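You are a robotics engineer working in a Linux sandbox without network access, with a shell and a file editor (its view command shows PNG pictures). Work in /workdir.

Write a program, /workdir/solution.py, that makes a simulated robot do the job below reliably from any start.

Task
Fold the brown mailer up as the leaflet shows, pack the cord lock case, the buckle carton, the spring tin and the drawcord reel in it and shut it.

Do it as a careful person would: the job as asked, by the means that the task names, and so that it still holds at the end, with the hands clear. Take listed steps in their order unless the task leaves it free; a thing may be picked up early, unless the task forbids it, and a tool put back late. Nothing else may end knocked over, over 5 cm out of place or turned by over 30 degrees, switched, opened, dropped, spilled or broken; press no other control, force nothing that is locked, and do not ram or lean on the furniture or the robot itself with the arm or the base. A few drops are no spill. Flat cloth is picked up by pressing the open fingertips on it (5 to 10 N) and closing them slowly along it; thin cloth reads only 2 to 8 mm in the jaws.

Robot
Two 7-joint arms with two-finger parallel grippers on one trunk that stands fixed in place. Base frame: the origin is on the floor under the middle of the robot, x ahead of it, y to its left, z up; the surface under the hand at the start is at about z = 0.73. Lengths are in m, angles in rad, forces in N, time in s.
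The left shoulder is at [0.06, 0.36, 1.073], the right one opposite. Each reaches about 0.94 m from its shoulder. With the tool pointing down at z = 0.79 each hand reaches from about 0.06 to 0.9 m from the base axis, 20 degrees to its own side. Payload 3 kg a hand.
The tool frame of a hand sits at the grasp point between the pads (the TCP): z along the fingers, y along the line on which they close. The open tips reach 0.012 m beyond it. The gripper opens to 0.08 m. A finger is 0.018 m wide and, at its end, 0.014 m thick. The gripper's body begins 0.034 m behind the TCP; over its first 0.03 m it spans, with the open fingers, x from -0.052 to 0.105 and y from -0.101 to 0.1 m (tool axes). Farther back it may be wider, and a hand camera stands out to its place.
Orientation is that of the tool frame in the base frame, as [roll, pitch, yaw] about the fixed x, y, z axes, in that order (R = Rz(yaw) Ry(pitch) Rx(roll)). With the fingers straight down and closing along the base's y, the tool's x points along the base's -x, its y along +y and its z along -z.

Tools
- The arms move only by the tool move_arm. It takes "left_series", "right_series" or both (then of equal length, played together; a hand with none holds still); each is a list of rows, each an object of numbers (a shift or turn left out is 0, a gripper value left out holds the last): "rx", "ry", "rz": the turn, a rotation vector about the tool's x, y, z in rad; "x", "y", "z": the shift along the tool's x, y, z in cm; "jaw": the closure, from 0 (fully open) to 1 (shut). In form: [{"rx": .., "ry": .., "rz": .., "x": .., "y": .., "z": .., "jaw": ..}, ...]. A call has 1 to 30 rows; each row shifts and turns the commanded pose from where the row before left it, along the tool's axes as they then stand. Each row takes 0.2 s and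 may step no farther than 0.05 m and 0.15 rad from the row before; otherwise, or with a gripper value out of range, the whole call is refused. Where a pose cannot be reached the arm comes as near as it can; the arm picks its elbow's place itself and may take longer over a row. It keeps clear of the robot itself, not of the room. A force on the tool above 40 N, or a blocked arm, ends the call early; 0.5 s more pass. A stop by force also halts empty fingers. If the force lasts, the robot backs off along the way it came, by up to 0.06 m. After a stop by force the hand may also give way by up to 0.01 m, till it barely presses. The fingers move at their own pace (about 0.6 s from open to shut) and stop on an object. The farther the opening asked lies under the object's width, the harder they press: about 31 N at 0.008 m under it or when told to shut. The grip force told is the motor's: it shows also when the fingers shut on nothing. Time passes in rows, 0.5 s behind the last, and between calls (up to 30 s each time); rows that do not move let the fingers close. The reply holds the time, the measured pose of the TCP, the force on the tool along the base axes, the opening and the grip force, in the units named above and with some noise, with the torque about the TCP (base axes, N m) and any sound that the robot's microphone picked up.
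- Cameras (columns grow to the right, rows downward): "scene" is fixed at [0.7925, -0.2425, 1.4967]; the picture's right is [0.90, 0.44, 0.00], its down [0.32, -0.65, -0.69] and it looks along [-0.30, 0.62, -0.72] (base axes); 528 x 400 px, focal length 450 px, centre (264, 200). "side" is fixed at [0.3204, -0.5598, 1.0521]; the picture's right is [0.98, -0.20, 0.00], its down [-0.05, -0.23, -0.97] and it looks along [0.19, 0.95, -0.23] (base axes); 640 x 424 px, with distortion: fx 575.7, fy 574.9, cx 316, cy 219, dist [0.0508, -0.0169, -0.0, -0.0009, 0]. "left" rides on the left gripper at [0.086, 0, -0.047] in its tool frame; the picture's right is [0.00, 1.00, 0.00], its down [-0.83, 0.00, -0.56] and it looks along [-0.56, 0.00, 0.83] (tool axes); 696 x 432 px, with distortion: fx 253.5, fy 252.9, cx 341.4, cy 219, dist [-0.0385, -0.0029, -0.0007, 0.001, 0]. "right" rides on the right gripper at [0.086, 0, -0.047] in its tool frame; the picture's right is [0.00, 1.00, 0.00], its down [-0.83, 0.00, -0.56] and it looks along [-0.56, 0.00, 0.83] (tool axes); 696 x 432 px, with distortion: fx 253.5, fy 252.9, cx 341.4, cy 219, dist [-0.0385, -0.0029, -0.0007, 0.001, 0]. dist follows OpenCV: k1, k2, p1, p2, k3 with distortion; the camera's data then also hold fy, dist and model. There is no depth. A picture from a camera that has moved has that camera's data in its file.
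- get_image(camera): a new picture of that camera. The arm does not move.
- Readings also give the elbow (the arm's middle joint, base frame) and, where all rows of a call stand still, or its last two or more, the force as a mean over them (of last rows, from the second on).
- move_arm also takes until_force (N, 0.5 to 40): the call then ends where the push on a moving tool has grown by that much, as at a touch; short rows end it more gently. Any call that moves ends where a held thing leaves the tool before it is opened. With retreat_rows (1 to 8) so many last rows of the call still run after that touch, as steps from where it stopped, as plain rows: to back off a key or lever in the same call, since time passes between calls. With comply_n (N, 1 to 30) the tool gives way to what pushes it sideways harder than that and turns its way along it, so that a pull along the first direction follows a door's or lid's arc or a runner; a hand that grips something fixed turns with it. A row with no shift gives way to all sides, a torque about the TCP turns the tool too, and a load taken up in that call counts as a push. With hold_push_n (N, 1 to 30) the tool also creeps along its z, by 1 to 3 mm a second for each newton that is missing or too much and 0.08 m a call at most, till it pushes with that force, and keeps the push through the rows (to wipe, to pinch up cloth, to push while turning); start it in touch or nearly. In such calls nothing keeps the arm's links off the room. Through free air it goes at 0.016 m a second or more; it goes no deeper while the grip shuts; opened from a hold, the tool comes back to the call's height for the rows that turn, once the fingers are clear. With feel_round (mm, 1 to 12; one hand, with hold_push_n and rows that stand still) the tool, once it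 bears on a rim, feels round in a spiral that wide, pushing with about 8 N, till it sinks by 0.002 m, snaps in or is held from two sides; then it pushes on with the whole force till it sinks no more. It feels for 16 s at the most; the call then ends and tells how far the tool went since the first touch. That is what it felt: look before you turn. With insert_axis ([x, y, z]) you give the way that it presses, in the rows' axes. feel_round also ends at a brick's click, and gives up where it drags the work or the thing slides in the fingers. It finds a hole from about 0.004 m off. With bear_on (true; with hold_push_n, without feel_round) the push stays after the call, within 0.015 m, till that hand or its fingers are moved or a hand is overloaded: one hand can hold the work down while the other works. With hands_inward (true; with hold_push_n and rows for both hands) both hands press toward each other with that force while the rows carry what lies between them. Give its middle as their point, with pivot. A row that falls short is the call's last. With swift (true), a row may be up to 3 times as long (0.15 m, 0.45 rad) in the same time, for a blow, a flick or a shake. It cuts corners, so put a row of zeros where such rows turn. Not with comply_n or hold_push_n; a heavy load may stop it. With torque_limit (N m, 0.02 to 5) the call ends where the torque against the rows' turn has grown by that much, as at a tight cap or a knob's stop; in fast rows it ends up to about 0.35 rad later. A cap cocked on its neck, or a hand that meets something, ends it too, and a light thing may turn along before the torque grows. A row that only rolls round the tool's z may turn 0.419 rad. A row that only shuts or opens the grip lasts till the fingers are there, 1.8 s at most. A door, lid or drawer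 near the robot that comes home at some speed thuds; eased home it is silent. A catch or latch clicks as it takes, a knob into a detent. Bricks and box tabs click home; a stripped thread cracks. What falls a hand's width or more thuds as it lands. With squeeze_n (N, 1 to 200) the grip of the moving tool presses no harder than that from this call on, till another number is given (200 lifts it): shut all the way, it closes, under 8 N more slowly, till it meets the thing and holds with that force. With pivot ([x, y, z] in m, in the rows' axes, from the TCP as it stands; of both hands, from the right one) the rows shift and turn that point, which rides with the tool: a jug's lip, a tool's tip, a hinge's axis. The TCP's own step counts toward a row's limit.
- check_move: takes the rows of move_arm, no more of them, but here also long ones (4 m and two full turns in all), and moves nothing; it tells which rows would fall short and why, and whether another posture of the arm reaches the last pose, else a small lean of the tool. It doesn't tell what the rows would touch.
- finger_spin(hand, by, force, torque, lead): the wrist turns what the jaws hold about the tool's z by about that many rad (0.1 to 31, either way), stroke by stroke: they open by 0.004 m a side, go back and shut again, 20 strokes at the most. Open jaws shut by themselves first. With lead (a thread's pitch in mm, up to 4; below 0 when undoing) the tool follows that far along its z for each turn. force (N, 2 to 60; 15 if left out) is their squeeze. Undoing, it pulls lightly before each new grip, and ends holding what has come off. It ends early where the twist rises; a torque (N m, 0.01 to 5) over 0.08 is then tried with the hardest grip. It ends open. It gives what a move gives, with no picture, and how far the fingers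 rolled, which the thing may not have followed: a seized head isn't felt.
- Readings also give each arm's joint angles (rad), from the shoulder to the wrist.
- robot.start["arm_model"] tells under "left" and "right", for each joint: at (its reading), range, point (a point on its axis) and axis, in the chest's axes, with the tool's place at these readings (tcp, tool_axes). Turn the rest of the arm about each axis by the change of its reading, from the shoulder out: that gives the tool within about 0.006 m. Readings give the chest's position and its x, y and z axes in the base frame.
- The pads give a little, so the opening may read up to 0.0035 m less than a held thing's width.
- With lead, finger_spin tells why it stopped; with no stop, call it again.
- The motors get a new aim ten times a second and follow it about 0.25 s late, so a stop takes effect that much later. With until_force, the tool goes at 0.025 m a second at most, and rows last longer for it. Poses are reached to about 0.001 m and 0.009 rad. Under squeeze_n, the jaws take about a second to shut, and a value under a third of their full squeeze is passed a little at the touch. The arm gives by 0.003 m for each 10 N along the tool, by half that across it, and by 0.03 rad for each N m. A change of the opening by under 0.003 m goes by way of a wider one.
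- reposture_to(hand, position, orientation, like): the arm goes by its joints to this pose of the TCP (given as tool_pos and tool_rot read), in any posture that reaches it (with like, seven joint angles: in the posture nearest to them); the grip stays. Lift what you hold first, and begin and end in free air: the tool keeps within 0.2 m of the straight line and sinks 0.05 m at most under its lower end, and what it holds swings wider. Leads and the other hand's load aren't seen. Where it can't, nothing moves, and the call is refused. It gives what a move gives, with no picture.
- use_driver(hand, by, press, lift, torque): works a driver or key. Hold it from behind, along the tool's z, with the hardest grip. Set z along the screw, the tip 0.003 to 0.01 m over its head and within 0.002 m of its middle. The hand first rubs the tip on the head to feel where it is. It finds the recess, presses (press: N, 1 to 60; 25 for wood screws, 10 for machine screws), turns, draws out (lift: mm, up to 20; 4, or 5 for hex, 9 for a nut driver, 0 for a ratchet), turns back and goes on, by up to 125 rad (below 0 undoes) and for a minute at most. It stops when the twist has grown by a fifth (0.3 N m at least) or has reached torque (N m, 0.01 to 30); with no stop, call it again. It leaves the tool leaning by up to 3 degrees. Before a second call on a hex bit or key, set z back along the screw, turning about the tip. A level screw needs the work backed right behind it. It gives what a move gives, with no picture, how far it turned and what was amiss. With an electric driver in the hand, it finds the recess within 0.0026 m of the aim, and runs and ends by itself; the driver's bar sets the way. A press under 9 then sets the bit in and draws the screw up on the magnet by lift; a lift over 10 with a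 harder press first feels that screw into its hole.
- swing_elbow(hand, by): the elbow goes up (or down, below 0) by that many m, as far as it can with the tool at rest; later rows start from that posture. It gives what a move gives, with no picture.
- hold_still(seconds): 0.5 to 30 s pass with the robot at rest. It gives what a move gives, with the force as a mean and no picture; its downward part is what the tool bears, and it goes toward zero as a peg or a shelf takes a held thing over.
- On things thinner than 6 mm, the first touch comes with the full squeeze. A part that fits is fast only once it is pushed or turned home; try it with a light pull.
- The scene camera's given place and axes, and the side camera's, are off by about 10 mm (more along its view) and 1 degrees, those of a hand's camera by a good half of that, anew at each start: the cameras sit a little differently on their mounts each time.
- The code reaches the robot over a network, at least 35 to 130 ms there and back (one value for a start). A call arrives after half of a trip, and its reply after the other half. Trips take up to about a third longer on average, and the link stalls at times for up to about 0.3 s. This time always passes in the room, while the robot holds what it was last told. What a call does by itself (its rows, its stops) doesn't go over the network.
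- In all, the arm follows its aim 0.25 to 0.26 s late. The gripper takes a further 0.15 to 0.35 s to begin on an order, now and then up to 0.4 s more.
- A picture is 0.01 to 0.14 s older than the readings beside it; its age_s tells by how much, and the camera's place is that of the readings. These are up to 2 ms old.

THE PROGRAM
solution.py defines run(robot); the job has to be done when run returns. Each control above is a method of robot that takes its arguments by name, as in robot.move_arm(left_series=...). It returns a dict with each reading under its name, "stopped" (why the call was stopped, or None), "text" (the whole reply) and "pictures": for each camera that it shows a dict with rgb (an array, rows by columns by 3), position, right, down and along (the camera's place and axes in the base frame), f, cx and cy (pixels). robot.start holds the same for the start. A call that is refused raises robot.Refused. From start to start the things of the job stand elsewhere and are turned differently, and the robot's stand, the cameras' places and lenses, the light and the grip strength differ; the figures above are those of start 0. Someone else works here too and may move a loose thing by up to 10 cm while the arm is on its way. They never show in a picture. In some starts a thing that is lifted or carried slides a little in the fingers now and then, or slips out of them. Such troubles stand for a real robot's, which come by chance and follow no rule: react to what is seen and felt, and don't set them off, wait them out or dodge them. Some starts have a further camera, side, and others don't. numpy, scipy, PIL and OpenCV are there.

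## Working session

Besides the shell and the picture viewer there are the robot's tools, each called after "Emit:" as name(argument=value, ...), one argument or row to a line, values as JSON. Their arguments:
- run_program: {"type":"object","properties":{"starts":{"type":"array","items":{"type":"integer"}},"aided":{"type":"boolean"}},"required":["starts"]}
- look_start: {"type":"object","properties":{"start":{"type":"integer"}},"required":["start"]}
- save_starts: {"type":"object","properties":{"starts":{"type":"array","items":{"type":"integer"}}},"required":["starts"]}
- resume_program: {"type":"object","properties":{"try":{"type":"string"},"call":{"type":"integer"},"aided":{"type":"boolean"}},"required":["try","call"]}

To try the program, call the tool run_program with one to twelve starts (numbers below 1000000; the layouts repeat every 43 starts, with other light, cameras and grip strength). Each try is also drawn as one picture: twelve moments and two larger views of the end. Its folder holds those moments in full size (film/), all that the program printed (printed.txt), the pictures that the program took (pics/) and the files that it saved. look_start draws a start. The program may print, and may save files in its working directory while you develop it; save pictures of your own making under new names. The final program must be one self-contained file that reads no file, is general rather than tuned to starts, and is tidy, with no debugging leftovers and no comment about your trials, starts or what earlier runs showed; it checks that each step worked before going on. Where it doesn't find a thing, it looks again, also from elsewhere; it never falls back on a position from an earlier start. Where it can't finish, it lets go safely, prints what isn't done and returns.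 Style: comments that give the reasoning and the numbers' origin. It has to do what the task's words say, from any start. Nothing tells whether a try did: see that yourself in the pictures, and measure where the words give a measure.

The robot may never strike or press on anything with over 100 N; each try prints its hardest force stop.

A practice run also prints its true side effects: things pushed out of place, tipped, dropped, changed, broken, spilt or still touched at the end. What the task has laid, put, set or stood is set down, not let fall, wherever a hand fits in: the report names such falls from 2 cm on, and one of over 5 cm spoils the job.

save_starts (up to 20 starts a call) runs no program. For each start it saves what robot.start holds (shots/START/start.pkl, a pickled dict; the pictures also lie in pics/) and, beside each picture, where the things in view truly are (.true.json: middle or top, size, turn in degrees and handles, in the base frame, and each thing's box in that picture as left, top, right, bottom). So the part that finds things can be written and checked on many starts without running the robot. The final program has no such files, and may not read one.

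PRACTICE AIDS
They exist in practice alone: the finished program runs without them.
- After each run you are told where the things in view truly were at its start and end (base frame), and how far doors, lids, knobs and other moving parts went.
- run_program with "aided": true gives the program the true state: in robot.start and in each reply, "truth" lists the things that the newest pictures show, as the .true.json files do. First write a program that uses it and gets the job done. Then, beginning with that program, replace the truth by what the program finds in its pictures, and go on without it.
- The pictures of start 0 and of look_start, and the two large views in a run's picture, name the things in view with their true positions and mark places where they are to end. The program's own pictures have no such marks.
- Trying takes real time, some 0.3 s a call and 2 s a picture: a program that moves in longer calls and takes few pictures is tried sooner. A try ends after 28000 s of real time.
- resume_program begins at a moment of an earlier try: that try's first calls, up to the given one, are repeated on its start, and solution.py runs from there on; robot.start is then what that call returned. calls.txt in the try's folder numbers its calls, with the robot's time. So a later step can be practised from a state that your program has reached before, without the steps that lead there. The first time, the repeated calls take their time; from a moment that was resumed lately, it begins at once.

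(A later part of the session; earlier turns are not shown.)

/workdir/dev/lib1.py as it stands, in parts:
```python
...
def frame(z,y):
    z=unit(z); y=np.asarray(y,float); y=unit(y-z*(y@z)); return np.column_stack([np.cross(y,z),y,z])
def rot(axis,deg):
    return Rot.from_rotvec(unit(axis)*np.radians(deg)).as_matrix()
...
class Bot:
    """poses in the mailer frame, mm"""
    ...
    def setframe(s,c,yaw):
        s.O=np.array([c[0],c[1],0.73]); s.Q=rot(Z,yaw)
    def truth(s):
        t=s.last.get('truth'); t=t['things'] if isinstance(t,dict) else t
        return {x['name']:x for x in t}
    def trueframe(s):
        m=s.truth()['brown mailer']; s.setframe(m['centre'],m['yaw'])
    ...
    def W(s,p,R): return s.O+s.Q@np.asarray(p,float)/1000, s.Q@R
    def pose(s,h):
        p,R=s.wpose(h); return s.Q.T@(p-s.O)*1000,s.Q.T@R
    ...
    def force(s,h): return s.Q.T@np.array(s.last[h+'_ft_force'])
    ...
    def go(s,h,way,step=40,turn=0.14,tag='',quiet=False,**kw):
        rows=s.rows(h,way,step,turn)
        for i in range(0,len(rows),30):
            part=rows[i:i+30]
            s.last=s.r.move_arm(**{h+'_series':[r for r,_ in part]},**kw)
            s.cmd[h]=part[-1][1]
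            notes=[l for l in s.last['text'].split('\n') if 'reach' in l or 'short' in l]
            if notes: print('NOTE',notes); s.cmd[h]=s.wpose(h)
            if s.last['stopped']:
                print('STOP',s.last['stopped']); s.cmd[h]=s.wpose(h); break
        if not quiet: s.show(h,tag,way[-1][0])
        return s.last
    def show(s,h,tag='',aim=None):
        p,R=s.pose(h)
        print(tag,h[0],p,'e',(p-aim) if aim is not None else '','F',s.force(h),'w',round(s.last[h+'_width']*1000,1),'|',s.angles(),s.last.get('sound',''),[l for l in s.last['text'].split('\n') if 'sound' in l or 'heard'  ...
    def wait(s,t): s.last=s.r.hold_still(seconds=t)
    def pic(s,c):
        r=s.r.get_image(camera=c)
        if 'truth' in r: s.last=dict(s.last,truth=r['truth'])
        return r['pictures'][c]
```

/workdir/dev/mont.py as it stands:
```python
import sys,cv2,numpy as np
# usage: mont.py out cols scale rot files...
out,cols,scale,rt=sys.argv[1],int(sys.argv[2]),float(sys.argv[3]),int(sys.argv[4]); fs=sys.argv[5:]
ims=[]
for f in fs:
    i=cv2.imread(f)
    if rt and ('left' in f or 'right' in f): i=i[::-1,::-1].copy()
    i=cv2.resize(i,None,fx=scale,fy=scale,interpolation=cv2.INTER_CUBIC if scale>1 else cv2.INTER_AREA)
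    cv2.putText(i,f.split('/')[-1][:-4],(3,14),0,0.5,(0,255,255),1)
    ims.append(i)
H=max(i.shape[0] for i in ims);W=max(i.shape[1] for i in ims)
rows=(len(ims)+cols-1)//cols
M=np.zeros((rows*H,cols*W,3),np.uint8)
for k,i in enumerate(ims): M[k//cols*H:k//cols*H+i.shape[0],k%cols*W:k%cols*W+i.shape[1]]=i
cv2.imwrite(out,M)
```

Emit:
run_program(
  starts=[0],
  aided=true,
)

```text
start 0: the program ran to its end; ended at 35 s after 23 calls; force stops 0; side effects: sample box is still touched; sample box right inner is still touched; picture: runs/008_start0/film.png
truly, at the start (base frame, m): brown mailer middle [0.448, 0.131, 0.731], turned -64.0 degrees; cord lock case middle [0.448, 0.426, 0.741], turned 75.0 degrees; brown mailer inside top [0.451, 0.133, 0.733], turned -64.0 degrees; buckle carton middle [0.6, 0.409, 0.74], turned -19.0 degrees; spring tin middle [0.742, 0.546, 0.74], turned 11.0 degrees; drawcord reel middle [0.36, 0.527, 0.74], turned 147.0 degrees; brown mailer right outer wall middle [0.501, 0.021, 0.731], turned to -0.0 degrees (shut 90.0, open 0.0); brown mailer right wall top middle [0.515, -0.008, 0.731], turned to 0.0 degrees (shut 90.0, open 0.0); brown mailer right front ear middle [0.422, -0.008, 0.731], turned to -0.0 degrees (shut 90.0, open 0.0); brown mailer right back ear middle [0.572, 0.065, 0.731], turned to 0.0 degrees (shut 90.0, open 0.0); brown mailer right inner wall middle [0.529, -0.037, 0.731], turned to 0.0 degrees (shut 90.0, open 0.0); brown mailer front wall middle [0.372, 0.095, 0.731], turned to 0.0 degrees (shut 90.0, open 0.0); brown mailer back wall middle [0.524, 0.168, 0.731], turned to -0.0 degrees (shut 90.0, open 0.0); brown mailer right lid wing middle [0.644, 0.112, 0.731], turned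 to 0.0 degrees (shut 90.0, open 0.0); brown mailer lid middle [0.598, 0.204, 0.731], turned to -0.0 degrees (shut 90.0, open 0.0); liner ring middle [0.475, -0.165, 0.75], turned -90.0 degrees
truly, at the end (base frame, m): brown mailer middle [0.447, 0.132, 0.731], turned -64.0 degrees; cord lock case middle [0.448, 0.426, 0.741], turned 75.0 degrees; brown mailer inside top [0.451, 0.134, 0.733], turned -64.0 degrees; buckle carton middle [0.6, 0.409, 0.74], turned -19.0 degrees; spring tin middle [0.742, 0.546, 0.74], turned 11.0 degrees; drawcord reel middle [0.36, 0.527, 0.74], turned 147.0 degrees; brown mailer right inner wall middle [0.526, -0.031, 0.757], turned to 12.5 degrees (shut 90.0, open 0.0); brown mailer right wall top middle [0.514, -0.007, 0.74], turned to 13.0 degrees (shut 90.0, open 0.0); brown mailer back wall middle [0.523, 0.169, 0.731], turned to 0.0 degrees (shut 90.0, open 0.0); brown mailer front wall middle [0.371, 0.095, 0.732], turned to 0.1 degrees (shut 90.0, open 0.0); brown mailer right outer wall middle [0.5, 0.022, 0.735], turned to 7.4 degrees (shut 90.0, open 0.0); brown mailer right back ear middle [0.572, 0.065, 0.732], turned to 0.0 degrees (shut 90.0, open 0.0); brown mailer right front ear middle [0.422, -0.007, 0.732], turned to 0.0 degrees (shut 90.0, open 0.0); liner ring middle [0.475, -0.165, 0.75], turned -90.0 degrees; brown mailer left outer wall middle [0.394, 0.242, 0.732], turned to 0.0 degrees (shut 90.0, open 0.0); brown mailer left back ear middle [0.472, 0.271, 0.732], turned to 0.0 degrees (shut 90.0, open 0.0)
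truly, parts that move: brown mailer right outer wall turns from 90 (shut) to 0 (open) degrees: -0 at the start, -0 to 7.4 on the way, 7.4 at the end; brown mailer right wall top turns from 90 (shut) to 0 (open) degrees: 0 at the start, 0 to 13 on the way, 13 at the end; brown mailer right front ear turns from 90 (shut) to 0 (open) degrees: -0 at the start, -0 to -0 on the way, 0 at the end; brown mailer right back ear turns from 90 (shut) to 0 (open) degrees: 0 at the start, 0 to 0 on the way, 0 at the end; brown mailer right inner wall turns from 90 (shut) to 0 (open) degrees: 0 at the start, 0 to 12.5 on the way, 12.5 at the end; brown mailer front wall turns from 90 (shut) to 0 (open) degrees: 0 at the start, 0 to 0.1 on the way, 0.1 at the end; brown mailer back wall turns from 90 (shut) to 0 (open) degrees: -0 at the start, -0 to -0 on the way, 0 at the end; brown mailer right lid wing turns from 90 (shut) to 0 (open) degrees: 0 at the start, 0 to 0 on the way, 0 at the end
press l [21.5  0.3 17.8] e [1.5 0.3 4.8] F [-0.2  1.7 12.5] w 0.0 |  M[0. 0. 1.] y-64.0 t0  
 r [239.4  -0.4  13.3] e [-0.6 -0.4  0.4] F [0.  0.3 0. ] w 0.0 |  M[-0.4 -0.9  1. ] y-64.0 t0  
edge r [232.3  -0.   13. ] e [ 0.3 -0.   0.1] F [ 0.1 -0.3 -0.1] w 0.0 |  M[-0.4 -0.9  1. ] y-64.0 t0  
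edge r [229.9  -0.2  13. ] e [-0.1 -0.2  0.1] F [-0.4  0.5  0.3] w 0.0 |  M[-0.4 -0.9  1. ] y-64.0 t0  
edge r [227.8  -0.3  13.3] e [-0.2 -0.3  0.4] F [-0.3 -0.4  0. ] w 0.0 |  M[-0.4 -0.9  1. ] y-64.0 t0  
edge r [227.    0.5  13.4] e [0.  0.5 0.5] F [-0.  -0.5 -0.4] w 0.0 |  M[-0.4 -0.9  1. ] y-64.0 t0  
edge r [226.7   0.7  13.1] e [0.7 0.7 0.2] F [1.8 0.2 2.1] w 0.0 |  M[-0.4 -0.9  1. ] y-64.0 t0  
edge r [226.5   0.4  13.1] e [1.5 0.4 0.2] F [4.4 0.8 1.3] w 0.0 |  M[-0.4 -0.9  1. ] y-64.0 t0  
up2 r [226.5   0.4  15.7] e [1.5 0.4 0.8] F [ 3.7  0.8 -0.2] w 0.0 | rO=1 M[-1.3 -0.5  1. ] y-64.0 t0  
up4 r [226.6  -0.1  17. ] e [ 1.7 -0.1  0.1] F [3.3 1.  0.1] w 0.0 | rO=2 M[-1.3 -0.5  1. ] y-64.0 t0  
up6 r [226.3  -0.4  18.6] e [ 1.6 -0.4 -0.3] F [ 2.1  0.5 -0.3] w 0.0 | rI=1 rO=2 rP=1 M[-1.3 -0.5  1. ] y-64.0 t0  
up9 r [226.3  -0.3  21.8] e [ 1.8 -0.3 -0.1] F [3.2 1.9 0. ] w 0.0 | rI=1 rO=3 rP=1 M[-1.3 -0.5  1. ] y-64.0 t0  
up12 r [225.7  -0.3  24.9] e [ 1.6 -0.3  0. ] F [ 3.9 -1.9 -0.2] w 0.0 | rI=2 rO=4 rP=2 M[-1.3 -0.5  1. ] y-64.0 t0  
up16 r [225.   -0.1  28.4] e [ 1.6 -0.1 -0.5] F [ 4.   0.9 -0.1] w 0.0 | rI=3 rO=4 rP=4 M[-1.3 -0.5  1. ] y-64.0 t0  
up20 r [224.5  -0.3  32.2] e [ 2.  -0.3 -0.7] F [ 3.4  0.7 -0.6] w 0.0 | rI=4 rO=5 rP=4 M[-1.3 -0.5  1. ] y-64.0 t0  
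up25 r [223.    0.1  37.6] e [ 2.   0.1 -0.3] F [ 3.8 -1.5  1.1] w 0.0 | rI=5 rO=6 rP=6 M[-1.3 -0.5  1. ] y-64.0 t0  
up30 r [221.2  -0.5  43.3] e [ 2.  -0.5  0.4] F [5.4 1.5 0.3] w 0.0 | rI=8 rO=7 rP=8 M[-1.3 -0.5  1. ] y-64.0 t0  
up35 r [219.1  -0.3  48.1] e [ 2.3 -0.3  0.2] F [ 5.6 -0.7  1.2] w 0.0 | rI=10 rO=7 rP=10 M[-1.3 -0.5  1. ] y-64.0 t0  
up40 r [216.    0.1  53.3] e [2.2 0.1 0.4] F [ 4.8 -2.1  1.4] w 0.0 | rI=12 rO=7 rP=13 M[-1.3 -0.5  1. ] y-64.0 t0  
 l [21.1  0.1 17.7] e  F [-0.9  0.3 12.8] w 0.0 | rI=12 rO=7 rP=13 M[-1.3 -0.5  1. ] y-64.0 t0
```

```bash
cd /workdir/dev && cat > e3.py <<'E'
def run(robot):
    b=Bot(robot); b.trueframe()
    RL=rot(Y,-25)@frame(-Z,Y)   # camera toward -x
    RR=frame(-Z,-X)
    b.go('right',[([60,-100,200],RR,1)],quiet=1)
    b.go('left',[([-130,0,250],RL,0),([-125,0,40],RL),([-125,0,25],RL)],quiet=1)
    b.go('left',[([-125,0,13],RL)]*3,step=3,tag='press')
    b.go('right',[([50,-135,60],RR),([50,-135,20],RR)],quiet=1)
    def P(th,r=57.5,pre=1.5,dz=0):
        a=np.radians(th); r-=pre
        return ([50,-55.5-r*np.cos(a)-9,12.9+r*np.sin(a)+dz],RR)
    b.go('right',[([50,-128,12.9],RR)]*2,step=2)
    b.go('right',[P(0)]*3,step=2,tag='edge')
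    b.pic('right')
    for th in [20,40]:
        b.go('right',[P(t) for t in range(th-20,th+1,4)]+[P(th)]*3,step=5,tag=f'up{th}')
    def Q(th,r=45):
        a=np.radians(th)
        return ([50,-55.5-r*np.cos(a)-1.5*np.sin(a)-9,12+1.5+r*np.sin(a)-1.5*np.cos(a)],RR)
    b.go('right',[([50,-135,50],RR)],tag='free'); b.wait(3); b.show('right','3s')
    b.go('right',[([50,-135,12.9],RR)])
    b.go('right',[P(t) for t in range(0,61,4)],step=5,tag='60')
    for th in [90,105,120,135,150]:
        b.go('right',[Q(t) for t in range(90,th+1,5)]+[Q(th)]*3,step=5,tag=f'push{th}')
        b.go('right',[Q(t) for t in range(th,89,-15)]+[([50,-125,60],RR)],step=20,tag='free'); b.wait(5); b.show('right','5s')
        if th==120:
            b.wait(30); b.show('right','35s')
            b.go('right',[Q(t) for t in range(90,th+1,5)]+[Q(th)]*3,step=5,tag=f'push{th}'); b.wait(20)
            b.go('right',[Q(t) for t in range(th,89,-15)]+[([50,-125,60],RR)],step=20,tag='free after 20s'); b.wait(5); b.show('right','5s')
    b.pic('side')
E
cat lib1.py e3.py > ../solution.py
```

```text
(no output)
```

Emit:
run_program(
  starts=[0],
  aided=true,
)

```text
start 0: the program ran to its end; ended at 148 s after 34 calls; force stops 2, the hardest at 40 N; side effects: none; picture: runs/009_start0/film.png
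truly, at the start (base frame, m): brown mailer middle [0.448, 0.131, 0.731], turned -64.0 degrees; cord lock case middle [0.448, 0.426, 0.741], turned 75.0 degrees; brown mailer inside top [0.451, 0.133, 0.733], turned -64.0 degrees; buckle carton middle [0.6, 0.409, 0.74], turned -19.0 degrees; spring tin middle [0.742, 0.546, 0.74], turned 11.0 degrees; drawcord reel middle [0.36, 0.527, 0.74], turned 147.0 degrees; brown mailer right outer wall middle [0.501, 0.021, 0.731], turned to -0.0 degrees (shut 90.0, open 0.0); brown mailer right wall top middle [0.515, -0.008, 0.731], turned to 0.0 degrees (shut 90.0, open 0.0); brown mailer right front ear middle [0.422, -0.008, 0.731], turned to -0.0 degrees (shut 90.0, open 0.0); brown mailer right back ear middle [0.572, 0.065, 0.731], turned to 0.0 degrees (shut 90.0, open 0.0); brown mailer right inner wall middle [0.529, -0.037, 0.731], turned to 0.0 degrees (shut 90.0, open 0.0); brown mailer front wall middle [0.372, 0.095, 0.731], turned to 0.0 degrees (shut 90.0, open 0.0); brown mailer back wall middle [0.524, 0.168, 0.731], turned to -0.0 degrees (shut 90.0, open 0.0); brown mailer right lid wing middle [0.644, 0.112, 0.731], turned to 0.0 degrees (shut 90.0, open 0.0); brown mailer lid middle [0.598, 0.204, 0.731], turned to -0.0 degrees (shut 90.0, open 0.0); liner ring middle [0.475, -0.165, 0.75], turned -90.0 degrees
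truly, at the end (base frame, m): brown mailer middle [0.448, 0.132, 0.732], turned -64.0 degrees; cord lock case middle [0.448, 0.426, 0.741], turned 75.0 degrees; brown mailer inside top [0.452, 0.134, 0.733], turned -64.0 degrees; buckle carton middle [0.6, 0.409, 0.74], turned -19.0 degrees; spring tin middle [0.742, 0.546, 0.74], turned 11.0 degrees; drawcord reel middle [0.36, 0.527, 0.74], turned 147.0 degrees; brown mailer left outer wall middle [0.394, 0.242, 0.731], turned to -0.0 degrees (shut 90.0, open 0.0); brown mailer left wall top middle [0.38, 0.271, 0.732], turned to 0.4 degrees (shut 90.0, open 0.0); brown mailer left inner wall middle [0.366, 0.3, 0.732], turned to -0.0 degrees (shut 90.0, open 0.0); brown mailer left front ear middle [0.323, 0.198, 0.732], turned to 0.6 degrees (shut 90.0, open 0.0); brown mailer left back ear middle [0.473, 0.271, 0.732], turned to 0.7 degrees (shut 90.0, open 0.0); brown mailer front wall middle [0.373, 0.095, 0.732], turned to 1.0 degrees (shut 90.0, open 0.0); brown mailer right front ear middle [0.424, -0.007, 0.732], turned to -0.0 degrees (shut 90.0, open 0.0); brown mailer back wall middle [0.524, 0.169, 0.732], turned to 0.0 degrees (shut 90.0, open 0.0); brown mailer right outer wall middle [0.502, 0.022, 0.732], turned to 0.0 degrees (shut 90.0, open 0.0); brown mailer left lid wing middle [0.554, 0.299, 0.732], turned to 0.6 degrees (shut 90.0, open 0.0)
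truly, parts that move: brown mailer right outer wall turns from 90 (shut) to 0 (open) degrees: -0 at the start, -0 to -0 on the way, 0 at the end; brown mailer right wall top turns from 90 (shut) to 0 (open) degrees: 0 at the start, 0 to 0 on the way, -0 at the end; brown mailer right front ear turns from 90 (shut) to 0 (open) degrees: -0 at the start, -0 to -0 on the way, -0 at the end; brown mailer right back ear turns from 90 (shut) to 0 (open) degrees: 0 at the start, 0 to 0 on the way, 0 at the end; brown mailer right inner wall turns from 90 (shut) to 0 (open) degrees: 0 at the start, 0 to 0 on the way, 0 at the end; brown mailer front wall turns from 90 (shut) to 0 (open) degrees: 0 at the start, 0 to 1 on the way, 1 at the end; brown mailer back wall turns from 90 (shut) to 0 (open) degrees: -0 at the start, -0 to -0 on the way, 0 at the end; brown mailer right lid wing turns from 90 (shut) to 0 (open) degrees: 0 at the start, 0 to 0 on the way, 0 at the end
tool passed its limit at 40 N (the readings are from after the stop); the commanded pose is now the measured one
60 r [  50.7 -128.9   12.4] e [  0.7 -36.4 -49. ] F [ 0.2 -0.4  0.4] w 0.0 | F=1 lbe=1 lfe=1 M[-0.9  0.4  2. ] y-64.0 t0  
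push90 r [ 50.8 -66.5  59.2] e [ 0.8 -0.5  0.7] F [0.2 0.  0. ] w 0.0 | F=1 lbe=1 lfe=1 M[-0.9  0.4  2. ] y-64.0 t0  
free r [  51.1 -125.8   59.8] e [ 1.1 -0.8 -0.2] F [ 0.8 -0.3  0.2] w 0.0 | F=1 lbe=1 lfe=1 lW=1 M[-0.9  0.4  2. ] y-64.0 t0  
5s r [  50.9 -125.8   59.7] e  F [-0.  -0.8  0.1] w 0.0 | F=1 lbe=1 lfe=1 lW=1 M[-0.9  0.4  2. ] y-64.0 t0  
push105 r [ 50.3 -54.7  58. ] e [ 0.3 -0.4  0.6] F [-0.1  0.4 -0.5] w 0.0 | F=1 lbe=1 lfe=1 M[-0.9  0.4  2. ] y-64.0 t0  
free r [  50.6 -126.    59.9] e [ 0.6 -1.  -0.1] F [ 0.5 -0.4  0.1] w 0.0 | F=1 lbe=1 lfe=1 lW=1 M[-0.9  0.4  2. ] y-64.0 t0  
5s r [  50.7 -125.8   59.8] e  F [-0.5 -0.4 -0.2] w 0.0 | F=1 lbe=1 lfe=1 lW=1 M[-0.9  0.4  2. ] y-64.0 t0  
push120 r [ 50.5 -44.4  53.3] e [ 0.5 -1.1  0.1] F [-0.6  0.5 -0.2] w 0.0 | F=1 lbe=1 lfe=1 M[-0.9  0.4  2. ] y-64.0 t0  
free r [  50.  -127.1   59.4] e [ 0.  -2.1 -0.6] F [ 0.3 -0.3 -0.5] w 0.0 | F=1 lbe=1 lfe=1 lW=1 M[-0.9  0.4  2. ] y-64.0 t0  
5s r [  50.  -127.    59.4] e  F [-0.3  0.3  0.5] w 0.0 | F=1 lbe=1 lfe=1 lW=1 M[-0.9  0.4  2. ] y-64.0 t0  
35s r [  50.  -127.    59.4] e  F [-0.9  0.1  0.1] w 0.0 | F=1 lbe=1 lfe=1 lW=1 M[-0.9  0.4  2. ] y-64.0 t0  
push120 r [ 50.9 -44.6  54.3] e [ 0.9 -1.3  1.1] F [-0.9 -1.   0.3] w 0.0 | F=1 lbe=1 lfe=1 M[-0.9  0.4  2. ] y-64.0 t0  
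free after 20s r [  51.2 -126.6   62.5] e [ 1.2 -1.6  2.5] F [-1.1 -0.4 -0.2] w 0.0 | F=1 lbe=1 lfe=1 lW=1 M[-0.9  0.4  2. ] y-64.0 t0  
5s r [  51.2 -126.4   62.3] e  F [ 0.7 -0.2  0.1] w 0.0 | F=1 lbe=1 lfe=1 lW=1 M[-0.9  0.4  2. ] y-64.0 t0  
push135 r [ 50.1 -34.9  47.7] e [ 0.1 -1.1  1.3] F [ 0.4 -0.8  0.3] w 0.0 | F=1 lbe=1 lfe=1 M[-0.9  0.4  2. ] y-64.0 t0  
free r [  50.8 -126.4   62. ] e [ 0.8 -1.4  2. ] F [ 0.2 -0.2  0.7] w 0.0 | F=1 lbe=1 lfe=1 lW=1 M[-0.9  0.4  2. ] y-64.0 t0  
5s r [  51.1 -126.2   61.8] e  F [ 0.5 -0.4  0.8] w 0.0 | F=1 lbe=1 lfe=1 lW=1 M[-0.9  0.4  2. ] y-64.0 t0  
push150 r [ 50.3 -28.2  38.8] e [ 0.3 -1.9  1.5] F [ 0.2 -0.3  0.9] w 0.0 | F=1 lbe=1 lfe=1 M[-0.9  0.4  2. ] y-64.0 t0  
free r [  51.2 -126.4   61.7] e [ 1.2 -1.4  1.7] F [ 0.7 -0.7 -0.4] w 0.0 | F=1 lbe=1 lfe=1 lW=1 M[-0.9  0.4  2. ] y-64.0 t0  
5s r [  51.2 -126.4   61.5] e  F [-0.2  0.2 -0.9] w 0.0 | F=1 lbe=1 lfe=1 lW=1 M[-0.9  0.4  2. ] y-64.0 t0
```

```bash
cd /workdir; R=$(ls -d runs/* | tail -1); head -12 $R/printed.txt | cut -c1-200; python3 dev/mont.py /tmp/m.png 2 1 1 $(ls $R/pics/*.png | tail -n +5)
```

```text
press l [-124.4   -0.1   17.6] e [ 0.6 -0.1  4.6] F [ 0.4 -0.8 15.3] w 79.8 |  M[-0.4 -0.9  1. ] y-64.0 t0  
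 r [  49.5 -128.7   12.9] e [-0.5 -0.7  0. ] F [ 0.4 -0.2  0.2] w 0.0 |  M[-0.4 -0.9  1. ] y-64.0 t0  
edge r [  50.5 -121.3   13. ] e [ 0.5 -0.8  0.1] F [ 0.9 -3.2  0.2] w 0.0 |  M[-0.9  0.4  1. ] y-64.0 t0  
up20 r [  50.5 -116.9   32.9] e [0.5 0.3 0.8] F [ 0.1 -1.   0. ] w 0.0 | F=1 lbe=1 lfe=1 M[-0.9  0.4  1. ] y-64.0 t0  
up40 r [  49.8 -107.6   49.4] e [-0.2 -0.2  0.5] F [-0.2  0.1  0.1] w 0.0 | F=1 lbe=1 lfe=1 M[-0.9  0.4  1. ] y-64.0 t0  
free r [  50.4 -134.2   49.7] e [ 0.4  0.8 -0.3] F [ 0.   0.3 -0.7] w 0.0 | F=1 lbe=1 lfe=1 lW=1 M[-0.9  0.4  1. ] y-64.0 t0  
3s r [  50.3 -134.1   49.6] e  F [-0.9 -0.9 -0.7] w 0.0 | F=1 lbe=1 lfe=1 lW=1 M[-0.9  0.4  1. ] y-64.0 t0  
STOP stopped in row 1 (right hand): the force on the tool passed its limit at 40 N (the readings are from after the stop); the commanded pose is now the measured one
 r [  50.5 -135.6   12.5] e [ 0.5 -0.6 -0.4] F [ 0.1  0.5 -0.2] w 13.9 | F=1 lbe=1 lfe=1 lW=1 M[-0.9  0.4  1. ] y-64.0 t0  
STOP stopped in row 4 (right hand): the force on the tool passed its limit at 40 N (the readings are from after the stop); the commanded pose is now the measured one
60 r [  50.7 -128.9   12.4] e [  0.7 -36.4 -49. ] F [ 0.2 -0.4  0.4] w 0.0 | F=1 lbe=1 lfe=1 M[-0.9  0.4  2. ] y-64.0 t0  
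push90 r [ 50.8 -66.5  59.2] e [ 0.8 -0.5  0.7] F [0.2 0.  0. ] w 0.0 | F=1 lbe=1 lfe=1 M[-0.9  0.4  2. ] y-64.0 t0  
```

View /tmp/m.png

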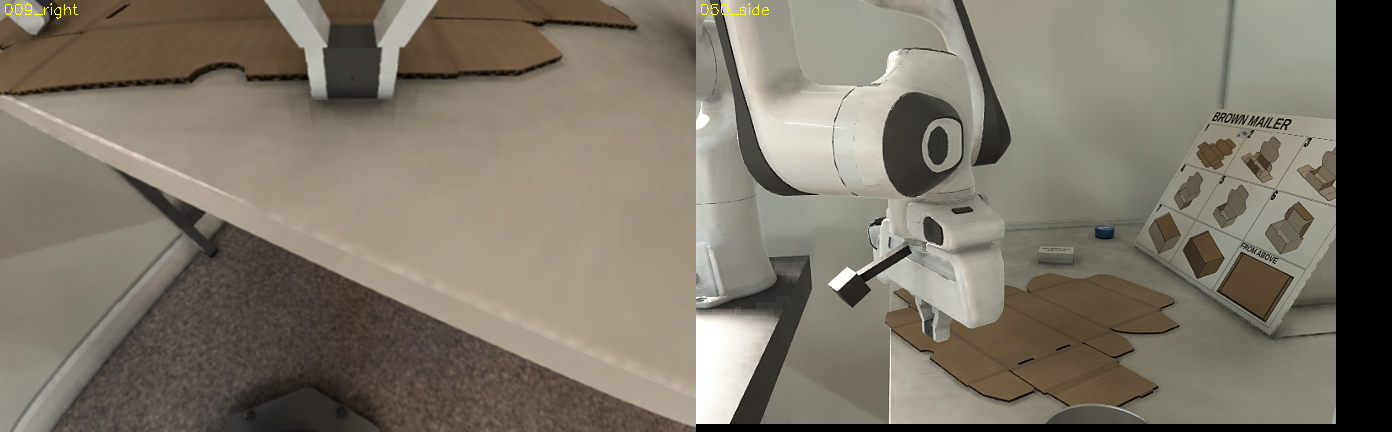

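```bash
cd /workdir/dev && cat > e3.py <<'E'
def run(robot):
    b=Bot(robot); b.trueframe()
    RL=rot(Y,-25)@frame(-Z,Y)   # camera toward -x
    RR=frame(-Z,-X)
    b.go('right',[([60,-100,200],RR,1)],quiet=1)
    b.go('left',[([-130,0,250],RL,0),([-125,0,40],RL),([-125,0,25],RL)],quiet=1)
    b.go('left',[([-125,0,12],RL)]*3,step=3,tag='press')
    def F(): return b.truth()['brown mailer front wall']['now']
    def trial(name,R,off,z0,pre,jaw,st):
        def P(dz,pre=pre):
            return ([50,-55.5-np.sqrt(57.5**2-dz**2)+pre-off,z0+dz],R)
        b.go('right',[([50,-121-off,35],R,jaw)],quiet=1)
        b.go('right',[([50,-121-off,20],R),([50,-119-off,16],R)],step=5,quiet=1)
        b.go('right',[P(0,-4)],step=2,quiet=1)
        b.go('right',[P(0)]*3,step=2,tag=name)
        out=[];last=0
        for dz in [2,5,10,20]:
            b.go('right',[P(d) for d in np.arange(last+st,dz+0.01,st)],step=5,quiet=1); last=dz
            out.append((dz,round(b.pose('right')[0][2]-12.2,1),round(57.5*np.sin(np.radians(F())),1),round(b.force('right')[1],1)))
        print('  ',' '.join('%s:%s/%s(%sN)'%o for o in out))
        b.go('right',[([50,-121-off,35],R)],quiet=1); print('   rest',F())
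        if F()>2:
            b.go('right',[([50,-121-off,50],R,1),([50,-95,50],R)],quiet=1)
            b.go('right',[([50,-95,14],R)],step=4,quiet=1)
            b.go('right',[([50,-95,35],R)],quiet=1); print('   flattened',F())
    trial('side slow',RR,9,12.9,1.5,1,1)
    trial('side low',RR,9,11.8,2.5,1,1)
    R2=frame(-Z,Y)@rot(Z,180); R2=frame(-Z,-Y)
    trial('back',R2,14,12.5,2,1,1)
    trial('pad',R2,-40,12.5,2,0,1)
E
sed -i 's/^        if not quiet: s.show/        if not quiet: s.show/' lib1.py; cat lib1.py e3.py > ../solution.py
```

```text
(no output)
```

Emit:
run_program(
  starts=[0],
  aided=true,
)

```text
start 0: the program ran to its end; ended at 58 s after 39 calls; force stops 0; side effects: sample box left side is still touched; picture: runs/010_start0/film.png
truly, at the start (base frame, m): brown mailer middle [0.448, 0.131, 0.731], turned -64.0 degrees; cord lock case middle [0.448, 0.426, 0.741], turned 75.0 degrees; brown mailer inside top [0.451, 0.133, 0.733], turned -64.0 degrees; buckle carton middle [0.6, 0.409, 0.74], turned -19.0 degrees; spring tin middle [0.742, 0.546, 0.74], turned 11.0 degrees; drawcord reel middle [0.36, 0.527, 0.74], turned 147.0 degrees; brown mailer right outer wall middle [0.501, 0.021, 0.731], turned to -0.0 degrees (shut 90.0, open 0.0); brown mailer right wall top middle [0.515, -0.008, 0.731], turned to 0.0 degrees (shut 90.0, open 0.0); brown mailer right front ear middle [0.422, -0.008, 0.731], turned to -0.0 degrees (shut 90.0, open 0.0); brown mailer right back ear middle [0.572, 0.065, 0.731], turned to 0.0 degrees (shut 90.0, open 0.0); brown mailer right inner wall middle [0.529, -0.037, 0.731], turned to 0.0 degrees (shut 90.0, open 0.0); brown mailer front wall middle [0.372, 0.095, 0.731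], turned to 0.0 degrees (shut 90.0, open 0.0); brown mailer back wall middle [0.524, 0.168, 0.731], turned to -0.0 degrees (shut 90.0, open 0.0); brown mailer right lid wing middle [0.644, 0.112, 0.731], turned to 0.0 degrees (shut 90.0, open 0.0); brown mailer lid middle [0.598, 0.204, 0.731], turned to -0.0 degrees (shut 90.0, open 0.0); liner ring middle [0.475, -0.165, 0.75], turned -90.0 degrees
truly, at the end (base frame, m): brown mailer middle [0.449, 0.132, 0.731], turned -64.0 degrees; cord lock case middle [0.448, 0.426, 0.741], turned 75.0 degrees; brown mailer inside top [0.453, 0.134, 0.733], turned -64.0 degrees; buckle carton middle [0.6, 0.409, 0.74], turned -19.0 degrees; spring tin middle [0.742, 0.546, 0.74], turned 11.0 degrees; drawcord reel middle [0.36, 0.527, 0.74], turned 147.0 degrees; brown mailer left outer wall middle [0.395, 0.242, 0.731], turned to -0.1 degrees (shut 90.0, open 0.0); brown mailer left wall top middle [0.38, 0.271, 0.731], turned to 0.6 degrees (shut 90.0, open 0.0); brown mailer front wall middle [0.374, 0.095, 0.732], turned to 0.8 degrees (shut 90.0, open 0.0); brown mailer left inner wall middle [0.366, 0.299, 0.732], turned to -0.0 degrees (shut 90.0, open 0.0); brown mailer right front ear middle [0.426, -0.007, 0.732], turned to -0.0 degrees (shut 90.0, open 0.0); brown mailer left front ear middle [0.324, 0.198, 0.732], turned to 1.0 degrees (shut 90.0, open 0.0); brown mailer left back ear middle [0.473, 0.272, 0.732], turned to 1.0 degrees (shut 90.0, open 0.0); brown mailer right outer wall middle [0.504, 0.022, 0.732], turned to 0.0 degrees (shut 90.0, open 0.0); brown mailer right wall top middle [0.518, -0.007, 0.732], turned to -0.1 degrees (shut 90.0, open 0.0); brown mailer back wall middle [0.525, 0.17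, 0.732], turned to 0.0 degrees (shut 90.0, open 0.0)
truly, parts that move: brown mailer right outer wall turns from 90 (shut) to 0 (open) degrees: -0 at the start, -0.1 to 0.1 on the way, 0 at the end; brown mailer right wall top turns from 90 (shut) to 0 (open) degrees: 0 at the start, -0.1 to 0 on the way, -0.1 at the end; brown mailer right front ear turns from 90 (shut) to 0 (open) degrees: -0 at the start, -0 to -0 on the way, -0 at the end; brown mailer right back ear turns from 90 (shut) to 0 (open) degrees: 0 at the start, 0 to 0 on the way, 0 at the end; brown mailer right inner wall turns from 90 (shut) to 0 (open) degrees: 0 at the start, 0 to 0 on the way, 0 at the end; brown mailer front wall turns from 90 (shut) to 0 (open) degrees: 0 at the start, 0 to 2.3 on the way, 0.8 at the end; brown mailer back wall turns from 90 (shut) to 0 (open) degrees: -0 at the start, -0 to 0.1 on the way, 0 at the end; brown mailer right lid wing turns from 90 (shut) to 0 (open) degrees: 0 at the start, 0 to 0 on the way, 0 at the end
press l [-124.5   -0.2   17.6] e [ 0.5 -0.2  5.6] F [ 0.2 -1.2 18.7] w 79.7 |  M[-0.4 -0.9  1. ] y-64.0 t0  
side slow r [  50.6 -122.1   13.2] e [ 0.6 -1.6  0.3] F [-0.5 -3.4  0.9] w 0.0 |  M[-0.9  0.4  1. ] y-64.0 t0  
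   2:2.4/0.0(-2.2N) 5:6.2/0.0(-0.4N) 10:11.5/0.0(0.4N) 20:21.3/0.0(-0.2N)
   rest 0.0
side low r [  50.2 -121.4   12.6] e [ 0.2 -1.9  0.8] F [ 1.  -3.9  1.1] w 0.0 |  M[-0.9  0.4  1. ] y-64.0 t0  
   2:0.7/0.2(-3.2N) 5:3.6/1.1(-2.3N) 10:9.5/2.3(-2.4N) 20:19.5/0.8(0.2N)
   rest 0.8
back r [  50.8 -125.9   12.7] e [ 0.8 -0.9  0.2] F [0.3 0.9 0.4] w 0.0 | F=1 lbe=1 lfe=1 lP=1 M[-0.5  1.3  2. ] y-64.0 t0  
   2:2.8/0.8(0.5N) 5:5.3/0.8(0.2N) 10:10.5/0.8(-0.4N) 20:20.4/0.8(0.3N)
   rest 0.8
pad r [ 49.6 -71.6  14.9] e [-0.4 -0.6  2.4] F [ 2.1 -4.7  5.8] w 79.8 | F=1 lbe=1 lfe=1 lP=1 M[-0.5  1.3  1. ] y-64.0 t0  
   2:3.0/0.8(-0.6N) 5:5.5/0.8(-0.3N) 10:10.1/0.8(-0.8N) 20:20.4/0.8(0.2N)
   rest 0.8
```

```bash
cd /workdir/dev && cat > e3.py <<'E'
def run(robot):
    b=Bot(robot); b.trueframe()
    RL=rot(X,-20)@frame(-Z,X)   # camera toward +y
    RR=frame(-Z,-X)
    b.go('right',[([60,-140,200],RR,1)],quiet=1)
    b.go('left',[([-160,60,280],frame(-Z,Y),1),([-60,45,150],RL),([-60,40,40],RL),([-60,40,25],RL)],quiet=1)
    b.go('left',[([-60,40,13],RL)]*3,step=3,tag='press')
    def F(): return b.truth()['brown mailer front wall']['now']
    def P(th,r=57.5,pre=2,dz=0):
        a=np.radians(th); r-=pre
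        return ([50,-55.5-r*np.cos(a)-9,12.3+r*np.sin(a)+dz],RR)
    def Q(th,r=45):
        a=np.radians(th)
        return ([50,-55.5-r*np.cos(a)-1.5*np.sin(a)-9,12+1.5+r*np.sin(a)-1.5*np.cos(a)],RR)
    b.go('right',[([50,-130,35],RR)],quiet=1)
    b.go('right',[([50,-130,16],RR)],step=5,quiet=1)
    b.go('right',[P(0,pre=-4)],step=2,quiet=1)
    b.go('right',[P(0)]*3,step=2,tag='edge')
    for th in [10,20,40,60]:
        b.go('right',[P(t) for t in range(max(0,th-20) if th!=20 else 10,th+1,2)]+[P(th)]*3,step=5,tag=f'up{th}')
    if F()<30: return
    b.go('right',[([50,-125,62],RR)],step=10,tag='free'); b.wait(3); b.show('right','3s')
    b.go('right',[([50,-130,30],RR)],step=8,quiet=1)
    b.go('right',[P(t,pre=5,dz=-6) for t in range(25,81,5)],step=8,tag='80')
    for th in [90,110,130]:
        b.go('right',[Q(t) for t in range(90,th+1,5)]+[Q(th)]*3,step=8,tag=f'push{th}')
        b.go('right',[Q(t) for t in range(th,89,-10)]+[([50,-115,55],RR)],step=15,tag='free'); b.wait(3); b.show('right','3s')
        if th==110:
            b.wait(15); b.show('right','18s')
            b.go('right',[Q(t) for t in range(90,th+1,5)]+[Q(th)]*3,step=8,tag=f'push{th}'); b.wait(10)
            b.go('right',[Q(t) for t in range(th,89,-10)]+[([50,-115,55],RR)],step=15,tag='free after 10s'); b.wait(3); b.show('right','3s')
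    b.pic('side')
E
cat lib1.py e3.py > ../solution.py
```

```text
(no output)
```

Emit:
run_program(
  starts=[0],
  aided=true,
)

```text
start 0: the program ran to its end; ended at 26 s after 11 calls; force stops 0; side effects: sample box is still touched; picture: runs/011_start0/film.png
truly, at the start (base frame, m): brown mailer middle [0.448, 0.131, 0.731], turned -64.0 degrees; cord lock case middle [0.448, 0.426, 0.741], turned 75.0 degrees; brown mailer inside top [0.451, 0.133, 0.733], turned -64.0 degrees; buckle carton middle [0.6, 0.409, 0.74], turned -19.0 degrees; spring tin middle [0.742, 0.546, 0.74], turned 11.0 degrees; drawcord reel middle [0.36, 0.527, 0.74], turned 147.0 degrees; brown mailer right outer wall middle [0.501, 0.021, 0.731], turned to -0.0 degrees (shut 90.0, open 0.0); brown mailer right wall top middle [0.515, -0.008, 0.731], turned to 0.0 degrees (shut 90.0, open 0.0); brown mailer right front ear middle [0.422, -0.008, 0.731], turned to -0.0 degrees (shut 90.0, open 0.0); brown mailer right back ear middle [0.572, 0.065, 0.731], turned to 0.0 degrees (shut 90.0, open 0.0); brown mailer right inner wall middle [0.529, -0.037, 0.731], turned to 0.0 degrees (shut 90.0, open 0.0); brown mailer front wall middle [0.372, 0.095, 0.731], turned to 0.0 degrees (shut 90.0, open 0.0); brown mailer back wall middle [0.524, 0.168, 0.731], turned to -0.0 degrees (shut 90.0, open 0.0); brown mailer right lid wing middle [0.644, 0.112, 0.731], turned to 0.0 degrees (shut 90.0, open 0.0); brown mailer lid middle [0.598, 0.204, 0.731], turned to -0.0 degrees (shut 90.0, open 0.0); liner ring middle [0.475, -0.165, 0.75], turned -90.0 degrees
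truly, at the end (base frame, m): brown mailer middle [0.45, 0.131, 0.731], turned -63.0 degrees; cord lock case middle [0.448, 0.426, 0.741], turned 75.0 degrees; brown mailer inside top [0.454, 0.133, 0.733], turned -63.0 degrees; buckle carton middle [0.6, 0.409, 0.74], turned -19.0 degrees; spring tin middle [0.742, 0.546, 0.74], turned 11.0 degrees; drawcord reel middle [0.36, 0.527, 0.74], turned 147.0 degrees; brown mailer left back ear middle [0.473, 0.271, 0.732], turned to 0.1 degrees (shut 90.0, open 0.0); brown mailer back wall middle [0.526, 0.169, 0.732], turned to 0.2 degrees (shut 90.0, open 0.0); brown mailer left outer wall middle [0.395, 0.241, 0.732], turned to 0.1 degrees (shut 90.0, open 0.0); brown mailer front wall middle [0.375, 0.093, 0.732], turned to 0.8 degrees (shut 90.0, open 0.0); brown mailer right front ear middle [0.427, -0.008, 0.732], turned to 0.0 degrees (shut 90.0, open 0.0); brown mailer left wall top middle [0.38, 0.269, 0.732], turned to -0.0 degrees (shut 90.0, open 0.0); brown mailer right outer wall middle [0.505, 0.022, 0.732], turned to 0.0 degrees (shut 90.0, open 0.0); brown mailer left inner wall middle [0.366, 0.298, 0.732], turned to -0.0 degrees (shut 90.0, open 0.0); brown mailer left lid wing middle [0.554, 0.299, 0.732], turned to -0.0 degrees (shut 90.0, open 0.0); brown mailer left front ear middle [0.324, 0.196, 0.732], turned to 0.0 degrees (shut 90.0, open 0.0)
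truly, parts that move: brown mailer right outer wall turns from 90 (shut) to 0 (open) degrees: -0 at the start, -0 to -0 on the way, 0 at the end; brown mailer right wall top turns from 90 (shut) to 0 (open) degrees: 0 at the start, 0 to 0 on the way, 0 at the end; brown mailer right front ear turns from 90 (shut) to 0 (open) degrees: -0 at the start, -0 to -0 on the way, 0 at the end; brown mailer right back ear turns from 90 (shut) to 0 (open) degrees: 0 at the start, 0 to 0 on the way, 0 at the end; brown mailer right inner wall turns from 90 (shut) to 0 (open) degrees: 0 at the start, 0 to 0 on the way, 0 at the end; brown mailer front wall turns from 90 (shut) to 0 (open) degrees: 0 at the start, 0 to 0.8 on the way, 0.8 at the end; brown mailer back wall turns from 90 (shut) to 0 (open) degrees: -0 at the start, -0 to 0.2 on the way, 0.2 at the end; brown mailer right lid wing turns from 90 (shut) to 0 (open) degrees: 0 at the start, 0 to 0 on the way, 0 at the end
press l [-59.6  40.4  17.4] e [0.4 0.4 4.4] F [-2.7 -3.7 14.5] w 0.1 |  M[0. 0. 1.] y-64.0 t0  
edge r [  50.5 -121.2   12.4] e [ 0.5 -1.2  0.1] F [ 0.7 -2.4 -0.9] w 0.0 |  M[0.4 0.9 1. ] y-64.0 t0  
up10 r [  49.6 -119.3   22.6] e [-0.4 -0.2  0.7] F [-0.   0.2 -0.2] w 0.0 | F=1 M[0.9 1.8 1. ] y-63.0 t0  
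up20 r [  49.5 -117.2   30.7] e [-0.5 -0.5 -0.6] F [0.1 0.9 0.4] w 0.0 | F=1 M[0.9 1.8 1. ] y-63.0 t0  
up40 r [  50.2 -107.9   47.8] e [ 0.2 -0.9 -0.2] F [ 0.6  0.1 -0.3] w 0.0 | F=1 M[0.9 1.8 1. ] y-63.0 t0  
up60 r [ 50.5 -92.9  60.7] e [ 0.5 -0.7  0.3] F [-0.1 -0.7 -0.2] w 0.0 | F=1 M[0.9 1.8 1. ] y-63.0 t0
```

```bash
cd /workdir/dev && python3 - <<'E'
s=open('e3.py').read()
s=s.replace("frame(-Z,Y),1),([-60,45,150],RL),([-60,40,40],RL),([-60,40,25],RL)]","frame(-Z,Y),0),([0,45,150],RL),([0,45,40],RL),([0,45,25],RL)]").replace("[([-60,40,13],RL)]*3","[([0,45,11],RL)]*3")
s=s.replace("[50,","[30,").replace("pre=2,","pre=2.5,").replace("RR=frame(-Z,-X)","RR=frame(-Z,-X); RT=rot(X,15)@RR")
s=s.replace("""        return ([30,-55.5-r*np.cos(a)-1.5*np.sin(a)-9,12+1.5+r*np.sin(a)-1.5*np.cos(a)],RR)""","""        return (np.array([30,-55.5-r*np.cos(a)-1.5*np.sin(a),1.5+r*np.sin(a)-1.5*np.cos(a)])-RT@[-9,0,12],RT)""")
open('e3.py','w').write(s)
E
cat lib1.py e3.py > ../solution.py
```

```text
(no output)
```

Emit:
run_program(
  starts=[0],
  aided=true,
)

```text
start 0: the program ran to its end; ended at 26 s after 11 calls; force stops 0; side effects: sample box is still touched; picture: runs/012_start0/film.png
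truly, at the start (base frame, m): brown mailer middle [0.448, 0.131, 0.731], turned -64.0 degrees; cord lock case middle [0.448, 0.426, 0.741], turned 75.0 degrees; brown mailer inside top [0.451, 0.133, 0.733], turned -64.0 degrees; buckle carton middle [0.6, 0.409, 0.74], turned -19.0 degrees; spring tin middle [0.742, 0.546, 0.74], turned 11.0 degrees; drawcord reel middle [0.36, 0.527, 0.74], turned 147.0 degrees; brown mailer right outer wall middle [0.501, 0.021, 0.731], turned to -0.0 degrees (shut 90.0, open 0.0); brown mailer right wall top middle [0.515, -0.008, 0.731], turned to 0.0 degrees (shut 90.0, open 0.0); brown mailer right front ear middle [0.422, -0.008, 0.731], turned to -0.0 degrees (shut 90.0, open 0.0); brown mailer right back ear middle [0.572, 0.065, 0.731], turned to 0.0 degrees (shut 90.0, open 0.0); brown mailer right inner wall middle [0.529, -0.037, 0.731], turned to 0.0 degrees (shut 90.0, open 0.0); brown mailer front wall middle [0.372, 0.095, 0.731], turned to 0.0 degrees (shut 90.0, open 0.0); brown mailer back wall middle [0.524, 0.168, 0.731], turned to -0.0 degrees (shut 90.0, open 0.0); brown mailer right lid wing middle [0.644, 0.112, 0.731], turned to 0.0 degrees (shut 90.0, open 0.0); brown mailer lid middle [0.598, 0.204, 0.731], turned to -0.0 degrees (shut 90.0, open 0.0); liner ring middle [0.475, -0.165, 0.75], turned -90.0 degrees
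truly, at the end (base frame, m): brown mailer middle [0.449, 0.131, 0.731], turned -64.0 degrees; cord lock case middle [0.448, 0.426, 0.741], turned 75.0 degrees; brown mailer inside top [0.453, 0.133, 0.733], turned -64.0 degrees; buckle carton middle [0.6, 0.409, 0.74], turned -19.0 degrees; spring tin middle [0.742, 0.546, 0.74], turned 11.0 degrees; drawcord reel middle [0.36, 0.527, 0.74], turned 147.0 degrees; brown mailer back wall middle [0.525, 0.168, 0.732], turned to 0.1 degrees (shut 90.0, open 0.0); brown mailer front wall middle [0.373, 0.094, 0.732], turned to 1.2 degrees (shut 90.0, open 0.0); brown mailer right front ear middle [0.424, -0.008, 0.732], turned to -0.0 degrees (shut 90.0, open 0.0); brown mailer right back ear middle [0.574, 0.065, 0.732], turned to 0.0 degrees (shut 90.0, open 0.0); brown mailer left back ear middle [0.474, 0.27, 0.732], turned to 0.0 degrees (shut 90.0, open 0.0); brown mailer lid middle [0.6, 0.204, 0.732], turned to 0.1 degrees (shut 90.0, open 0.0); brown mailer right outer wall middle [0.502, 0.021, 0.732], turned to 0.0 degrees (shut 90.0, open 0.0); brown mailer left outer wall middle [0.395, 0.241, 0.732], turned to 0.0 degrees (shut 90.0, open 0.0); brown mailer left front ear middle [0.324, 0.198, 0.732], turned to -0.0 degrees (shut 90.0, open 0.0); brown mailer right lid wing middle [0.645, 0.112, 0.732], turned to -0.0 degrees (shut 90.0, open 0.0)
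truly, parts that move: brown mailer right outer wall turns from 90 (shut) to 0 (open) degrees: -0 at the start, -0 to -0 on the way, 0 at the end; brown mailer right wall top turns from 90 (shut) to 0 (open) degrees: 0 at the start, 0 to 0 on the way, -0 at the end; brown mailer right front ear turns from 90 (shut) to 0 (open) degrees: -0 at the start, -0 to -0 on the way, -0 at the end; brown mailer right back ear turns from 90 (shut) to 0 (open) degrees: 0 at the start, 0 to 0 on the way, 0 at the end; brown mailer right inner wall turns from 90 (shut) to 0 (open) degrees: 0 at the start, 0 to 0 on the way, 0 at the end; brown mailer front wall turns from 90 (shut) to 0 (open) degrees: 0 at the start, 0 to 1.2 on the way, 1.2 at the end; brown mailer back wall turns from 90 (shut) to 0 (open) degrees: -0 at the start, -0 to 0.1 on the way, 0.1 at the end; brown mailer right lid wing turns from 90 (shut) to 0 (open) degrees: 0 at the start, 0 to 0 on the way, -0 at the end
press l [ 0.6 45.4 17.3] e [0.6 0.4 6.3] F [-6.1 -3.6 18. ] w 79.7 |  M[0. 0. 1.] y-64.0 t0  
edge r [  30.8 -122.1   12.5] e [ 0.8 -2.6  0.2] F [-0.3 -4.   0.5] w 0.0 |  M[0. 0. 1.] y-64.0 t0  
up10 r [  29.9 -119.6   21.6] e [-0.1 -0.9 -0.3] F [ 0.1 -0.3 -0.2] w 0.0 | F=1 M[0.4 0.9 1. ] y-64.0 t0  
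up20 r [  29.9 -117.1   31.4] e [-0.1 -0.9  0.3] F [-0.8  0.3  0.3] w 0.0 | F=1 M[0.4 0.9 1. ] y-64.0 t0  
up40 r [  30.3 -107.9   47. ] e [ 0.3 -1.3 -0.7] F [ 0.1  0.9 -0.5] w 0.0 | F=1 M[0.4 0.9 1. ] y-64.0 t0  
up60 r [ 30.3 -93.9  58.8] e [ 0.3 -1.9 -1.1] F [ 1.   0.4 -0.2] w 0.0 | F=1 M[0.4 0.9 1. ] y-64.0 t0
```

```bash
cd /workdir/dev && cat > e3.py <<'E'
def run(robot):
    b=Bot(robot)
    if robot.start['clock']<1:
        return
    b.setframe([0.448,0.131],-64)
    RL=rot(X,-20)@frame(-Z,X)
    b.cmd['left']=b.W([0,45,11],RL)
    RR=frame(-Z,-X)
    b.cmd['right']=b.W([60,-140,200],RR)
    b.go('left',[([0,45,9],RL)]*3,step=3,tag='press')
    def F(): return b.truth()['brown mailer front wall']['now']
    def trial(name,R,tip,pre,jaw,z0=0.2):
        # tip: contact point in the tool frame
        def P(dz,pre=pre):
            return (np.array([30,-55.5-np.sqrt(57.5**2-dz**2)+pre,z0+dz])-R@tip,R)
        b.go('right',[(P(0,-10)[0]+[0,0,30],R,jaw)],quiet=1)
        b.go('right',[(P(0,-10)[0]+[0,0,5],R)],step=6,quiet=1)
        b.go('right',[P(0,-4)],step=2,quiet=1)
        b.go('right',[P(0)]*3,step=2,tag=name)
        out=[];last=0
        for dz in [1,2,3,5,8,12]:
            b.go('right',[P(d) for d in np.arange(last+1,dz+0.01,1)],step=5,quiet=1); last=dz
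            p,Q=b.pose('right'); f=b.force('right')
            out.append('%.1f/%.1f(%.1f,%.1f)'%((p+Q@tip)[2],57.5*np.sin(np.radians(F())),f[1],f[2]))
            if f[1]>-1: break
        print('  ',' '.join(out))
        b.go('right',[(P(0,-10)[0]+[0,0,30],R)],quiet=1); print('   rest',F())
    trial('side',RR,[-9,0,12],5,1)
    trial('side tilt3',rot(X,3)@RR,[-9,0,12],4,1,1.1)
    R2=frame(-Z,-Y)
    trial('back',R2,[0,-13,12],4,1)
    trial('back tilt3',rot(X,3)@R2,[0,-13,12],4,1,0.9)
    trial('pad',R2,[0,10,12],4,0.75)
E
cat lib1.py e3.py > ../solution.py; cat ../runs/012_start0/calls.txt
```

```text
1 1.4 s move_arm
2 6.8 s move_arm
3 8.8 s move_arm
4 10.3 s move_arm
5 11.7 s move_arm
6 12.9 s move_arm
7 14.7 s move_arm
8 17.1 s move_arm
9 19.4 s move_arm
10 22.8 s move_arm
11 26.2 s move_arm
```

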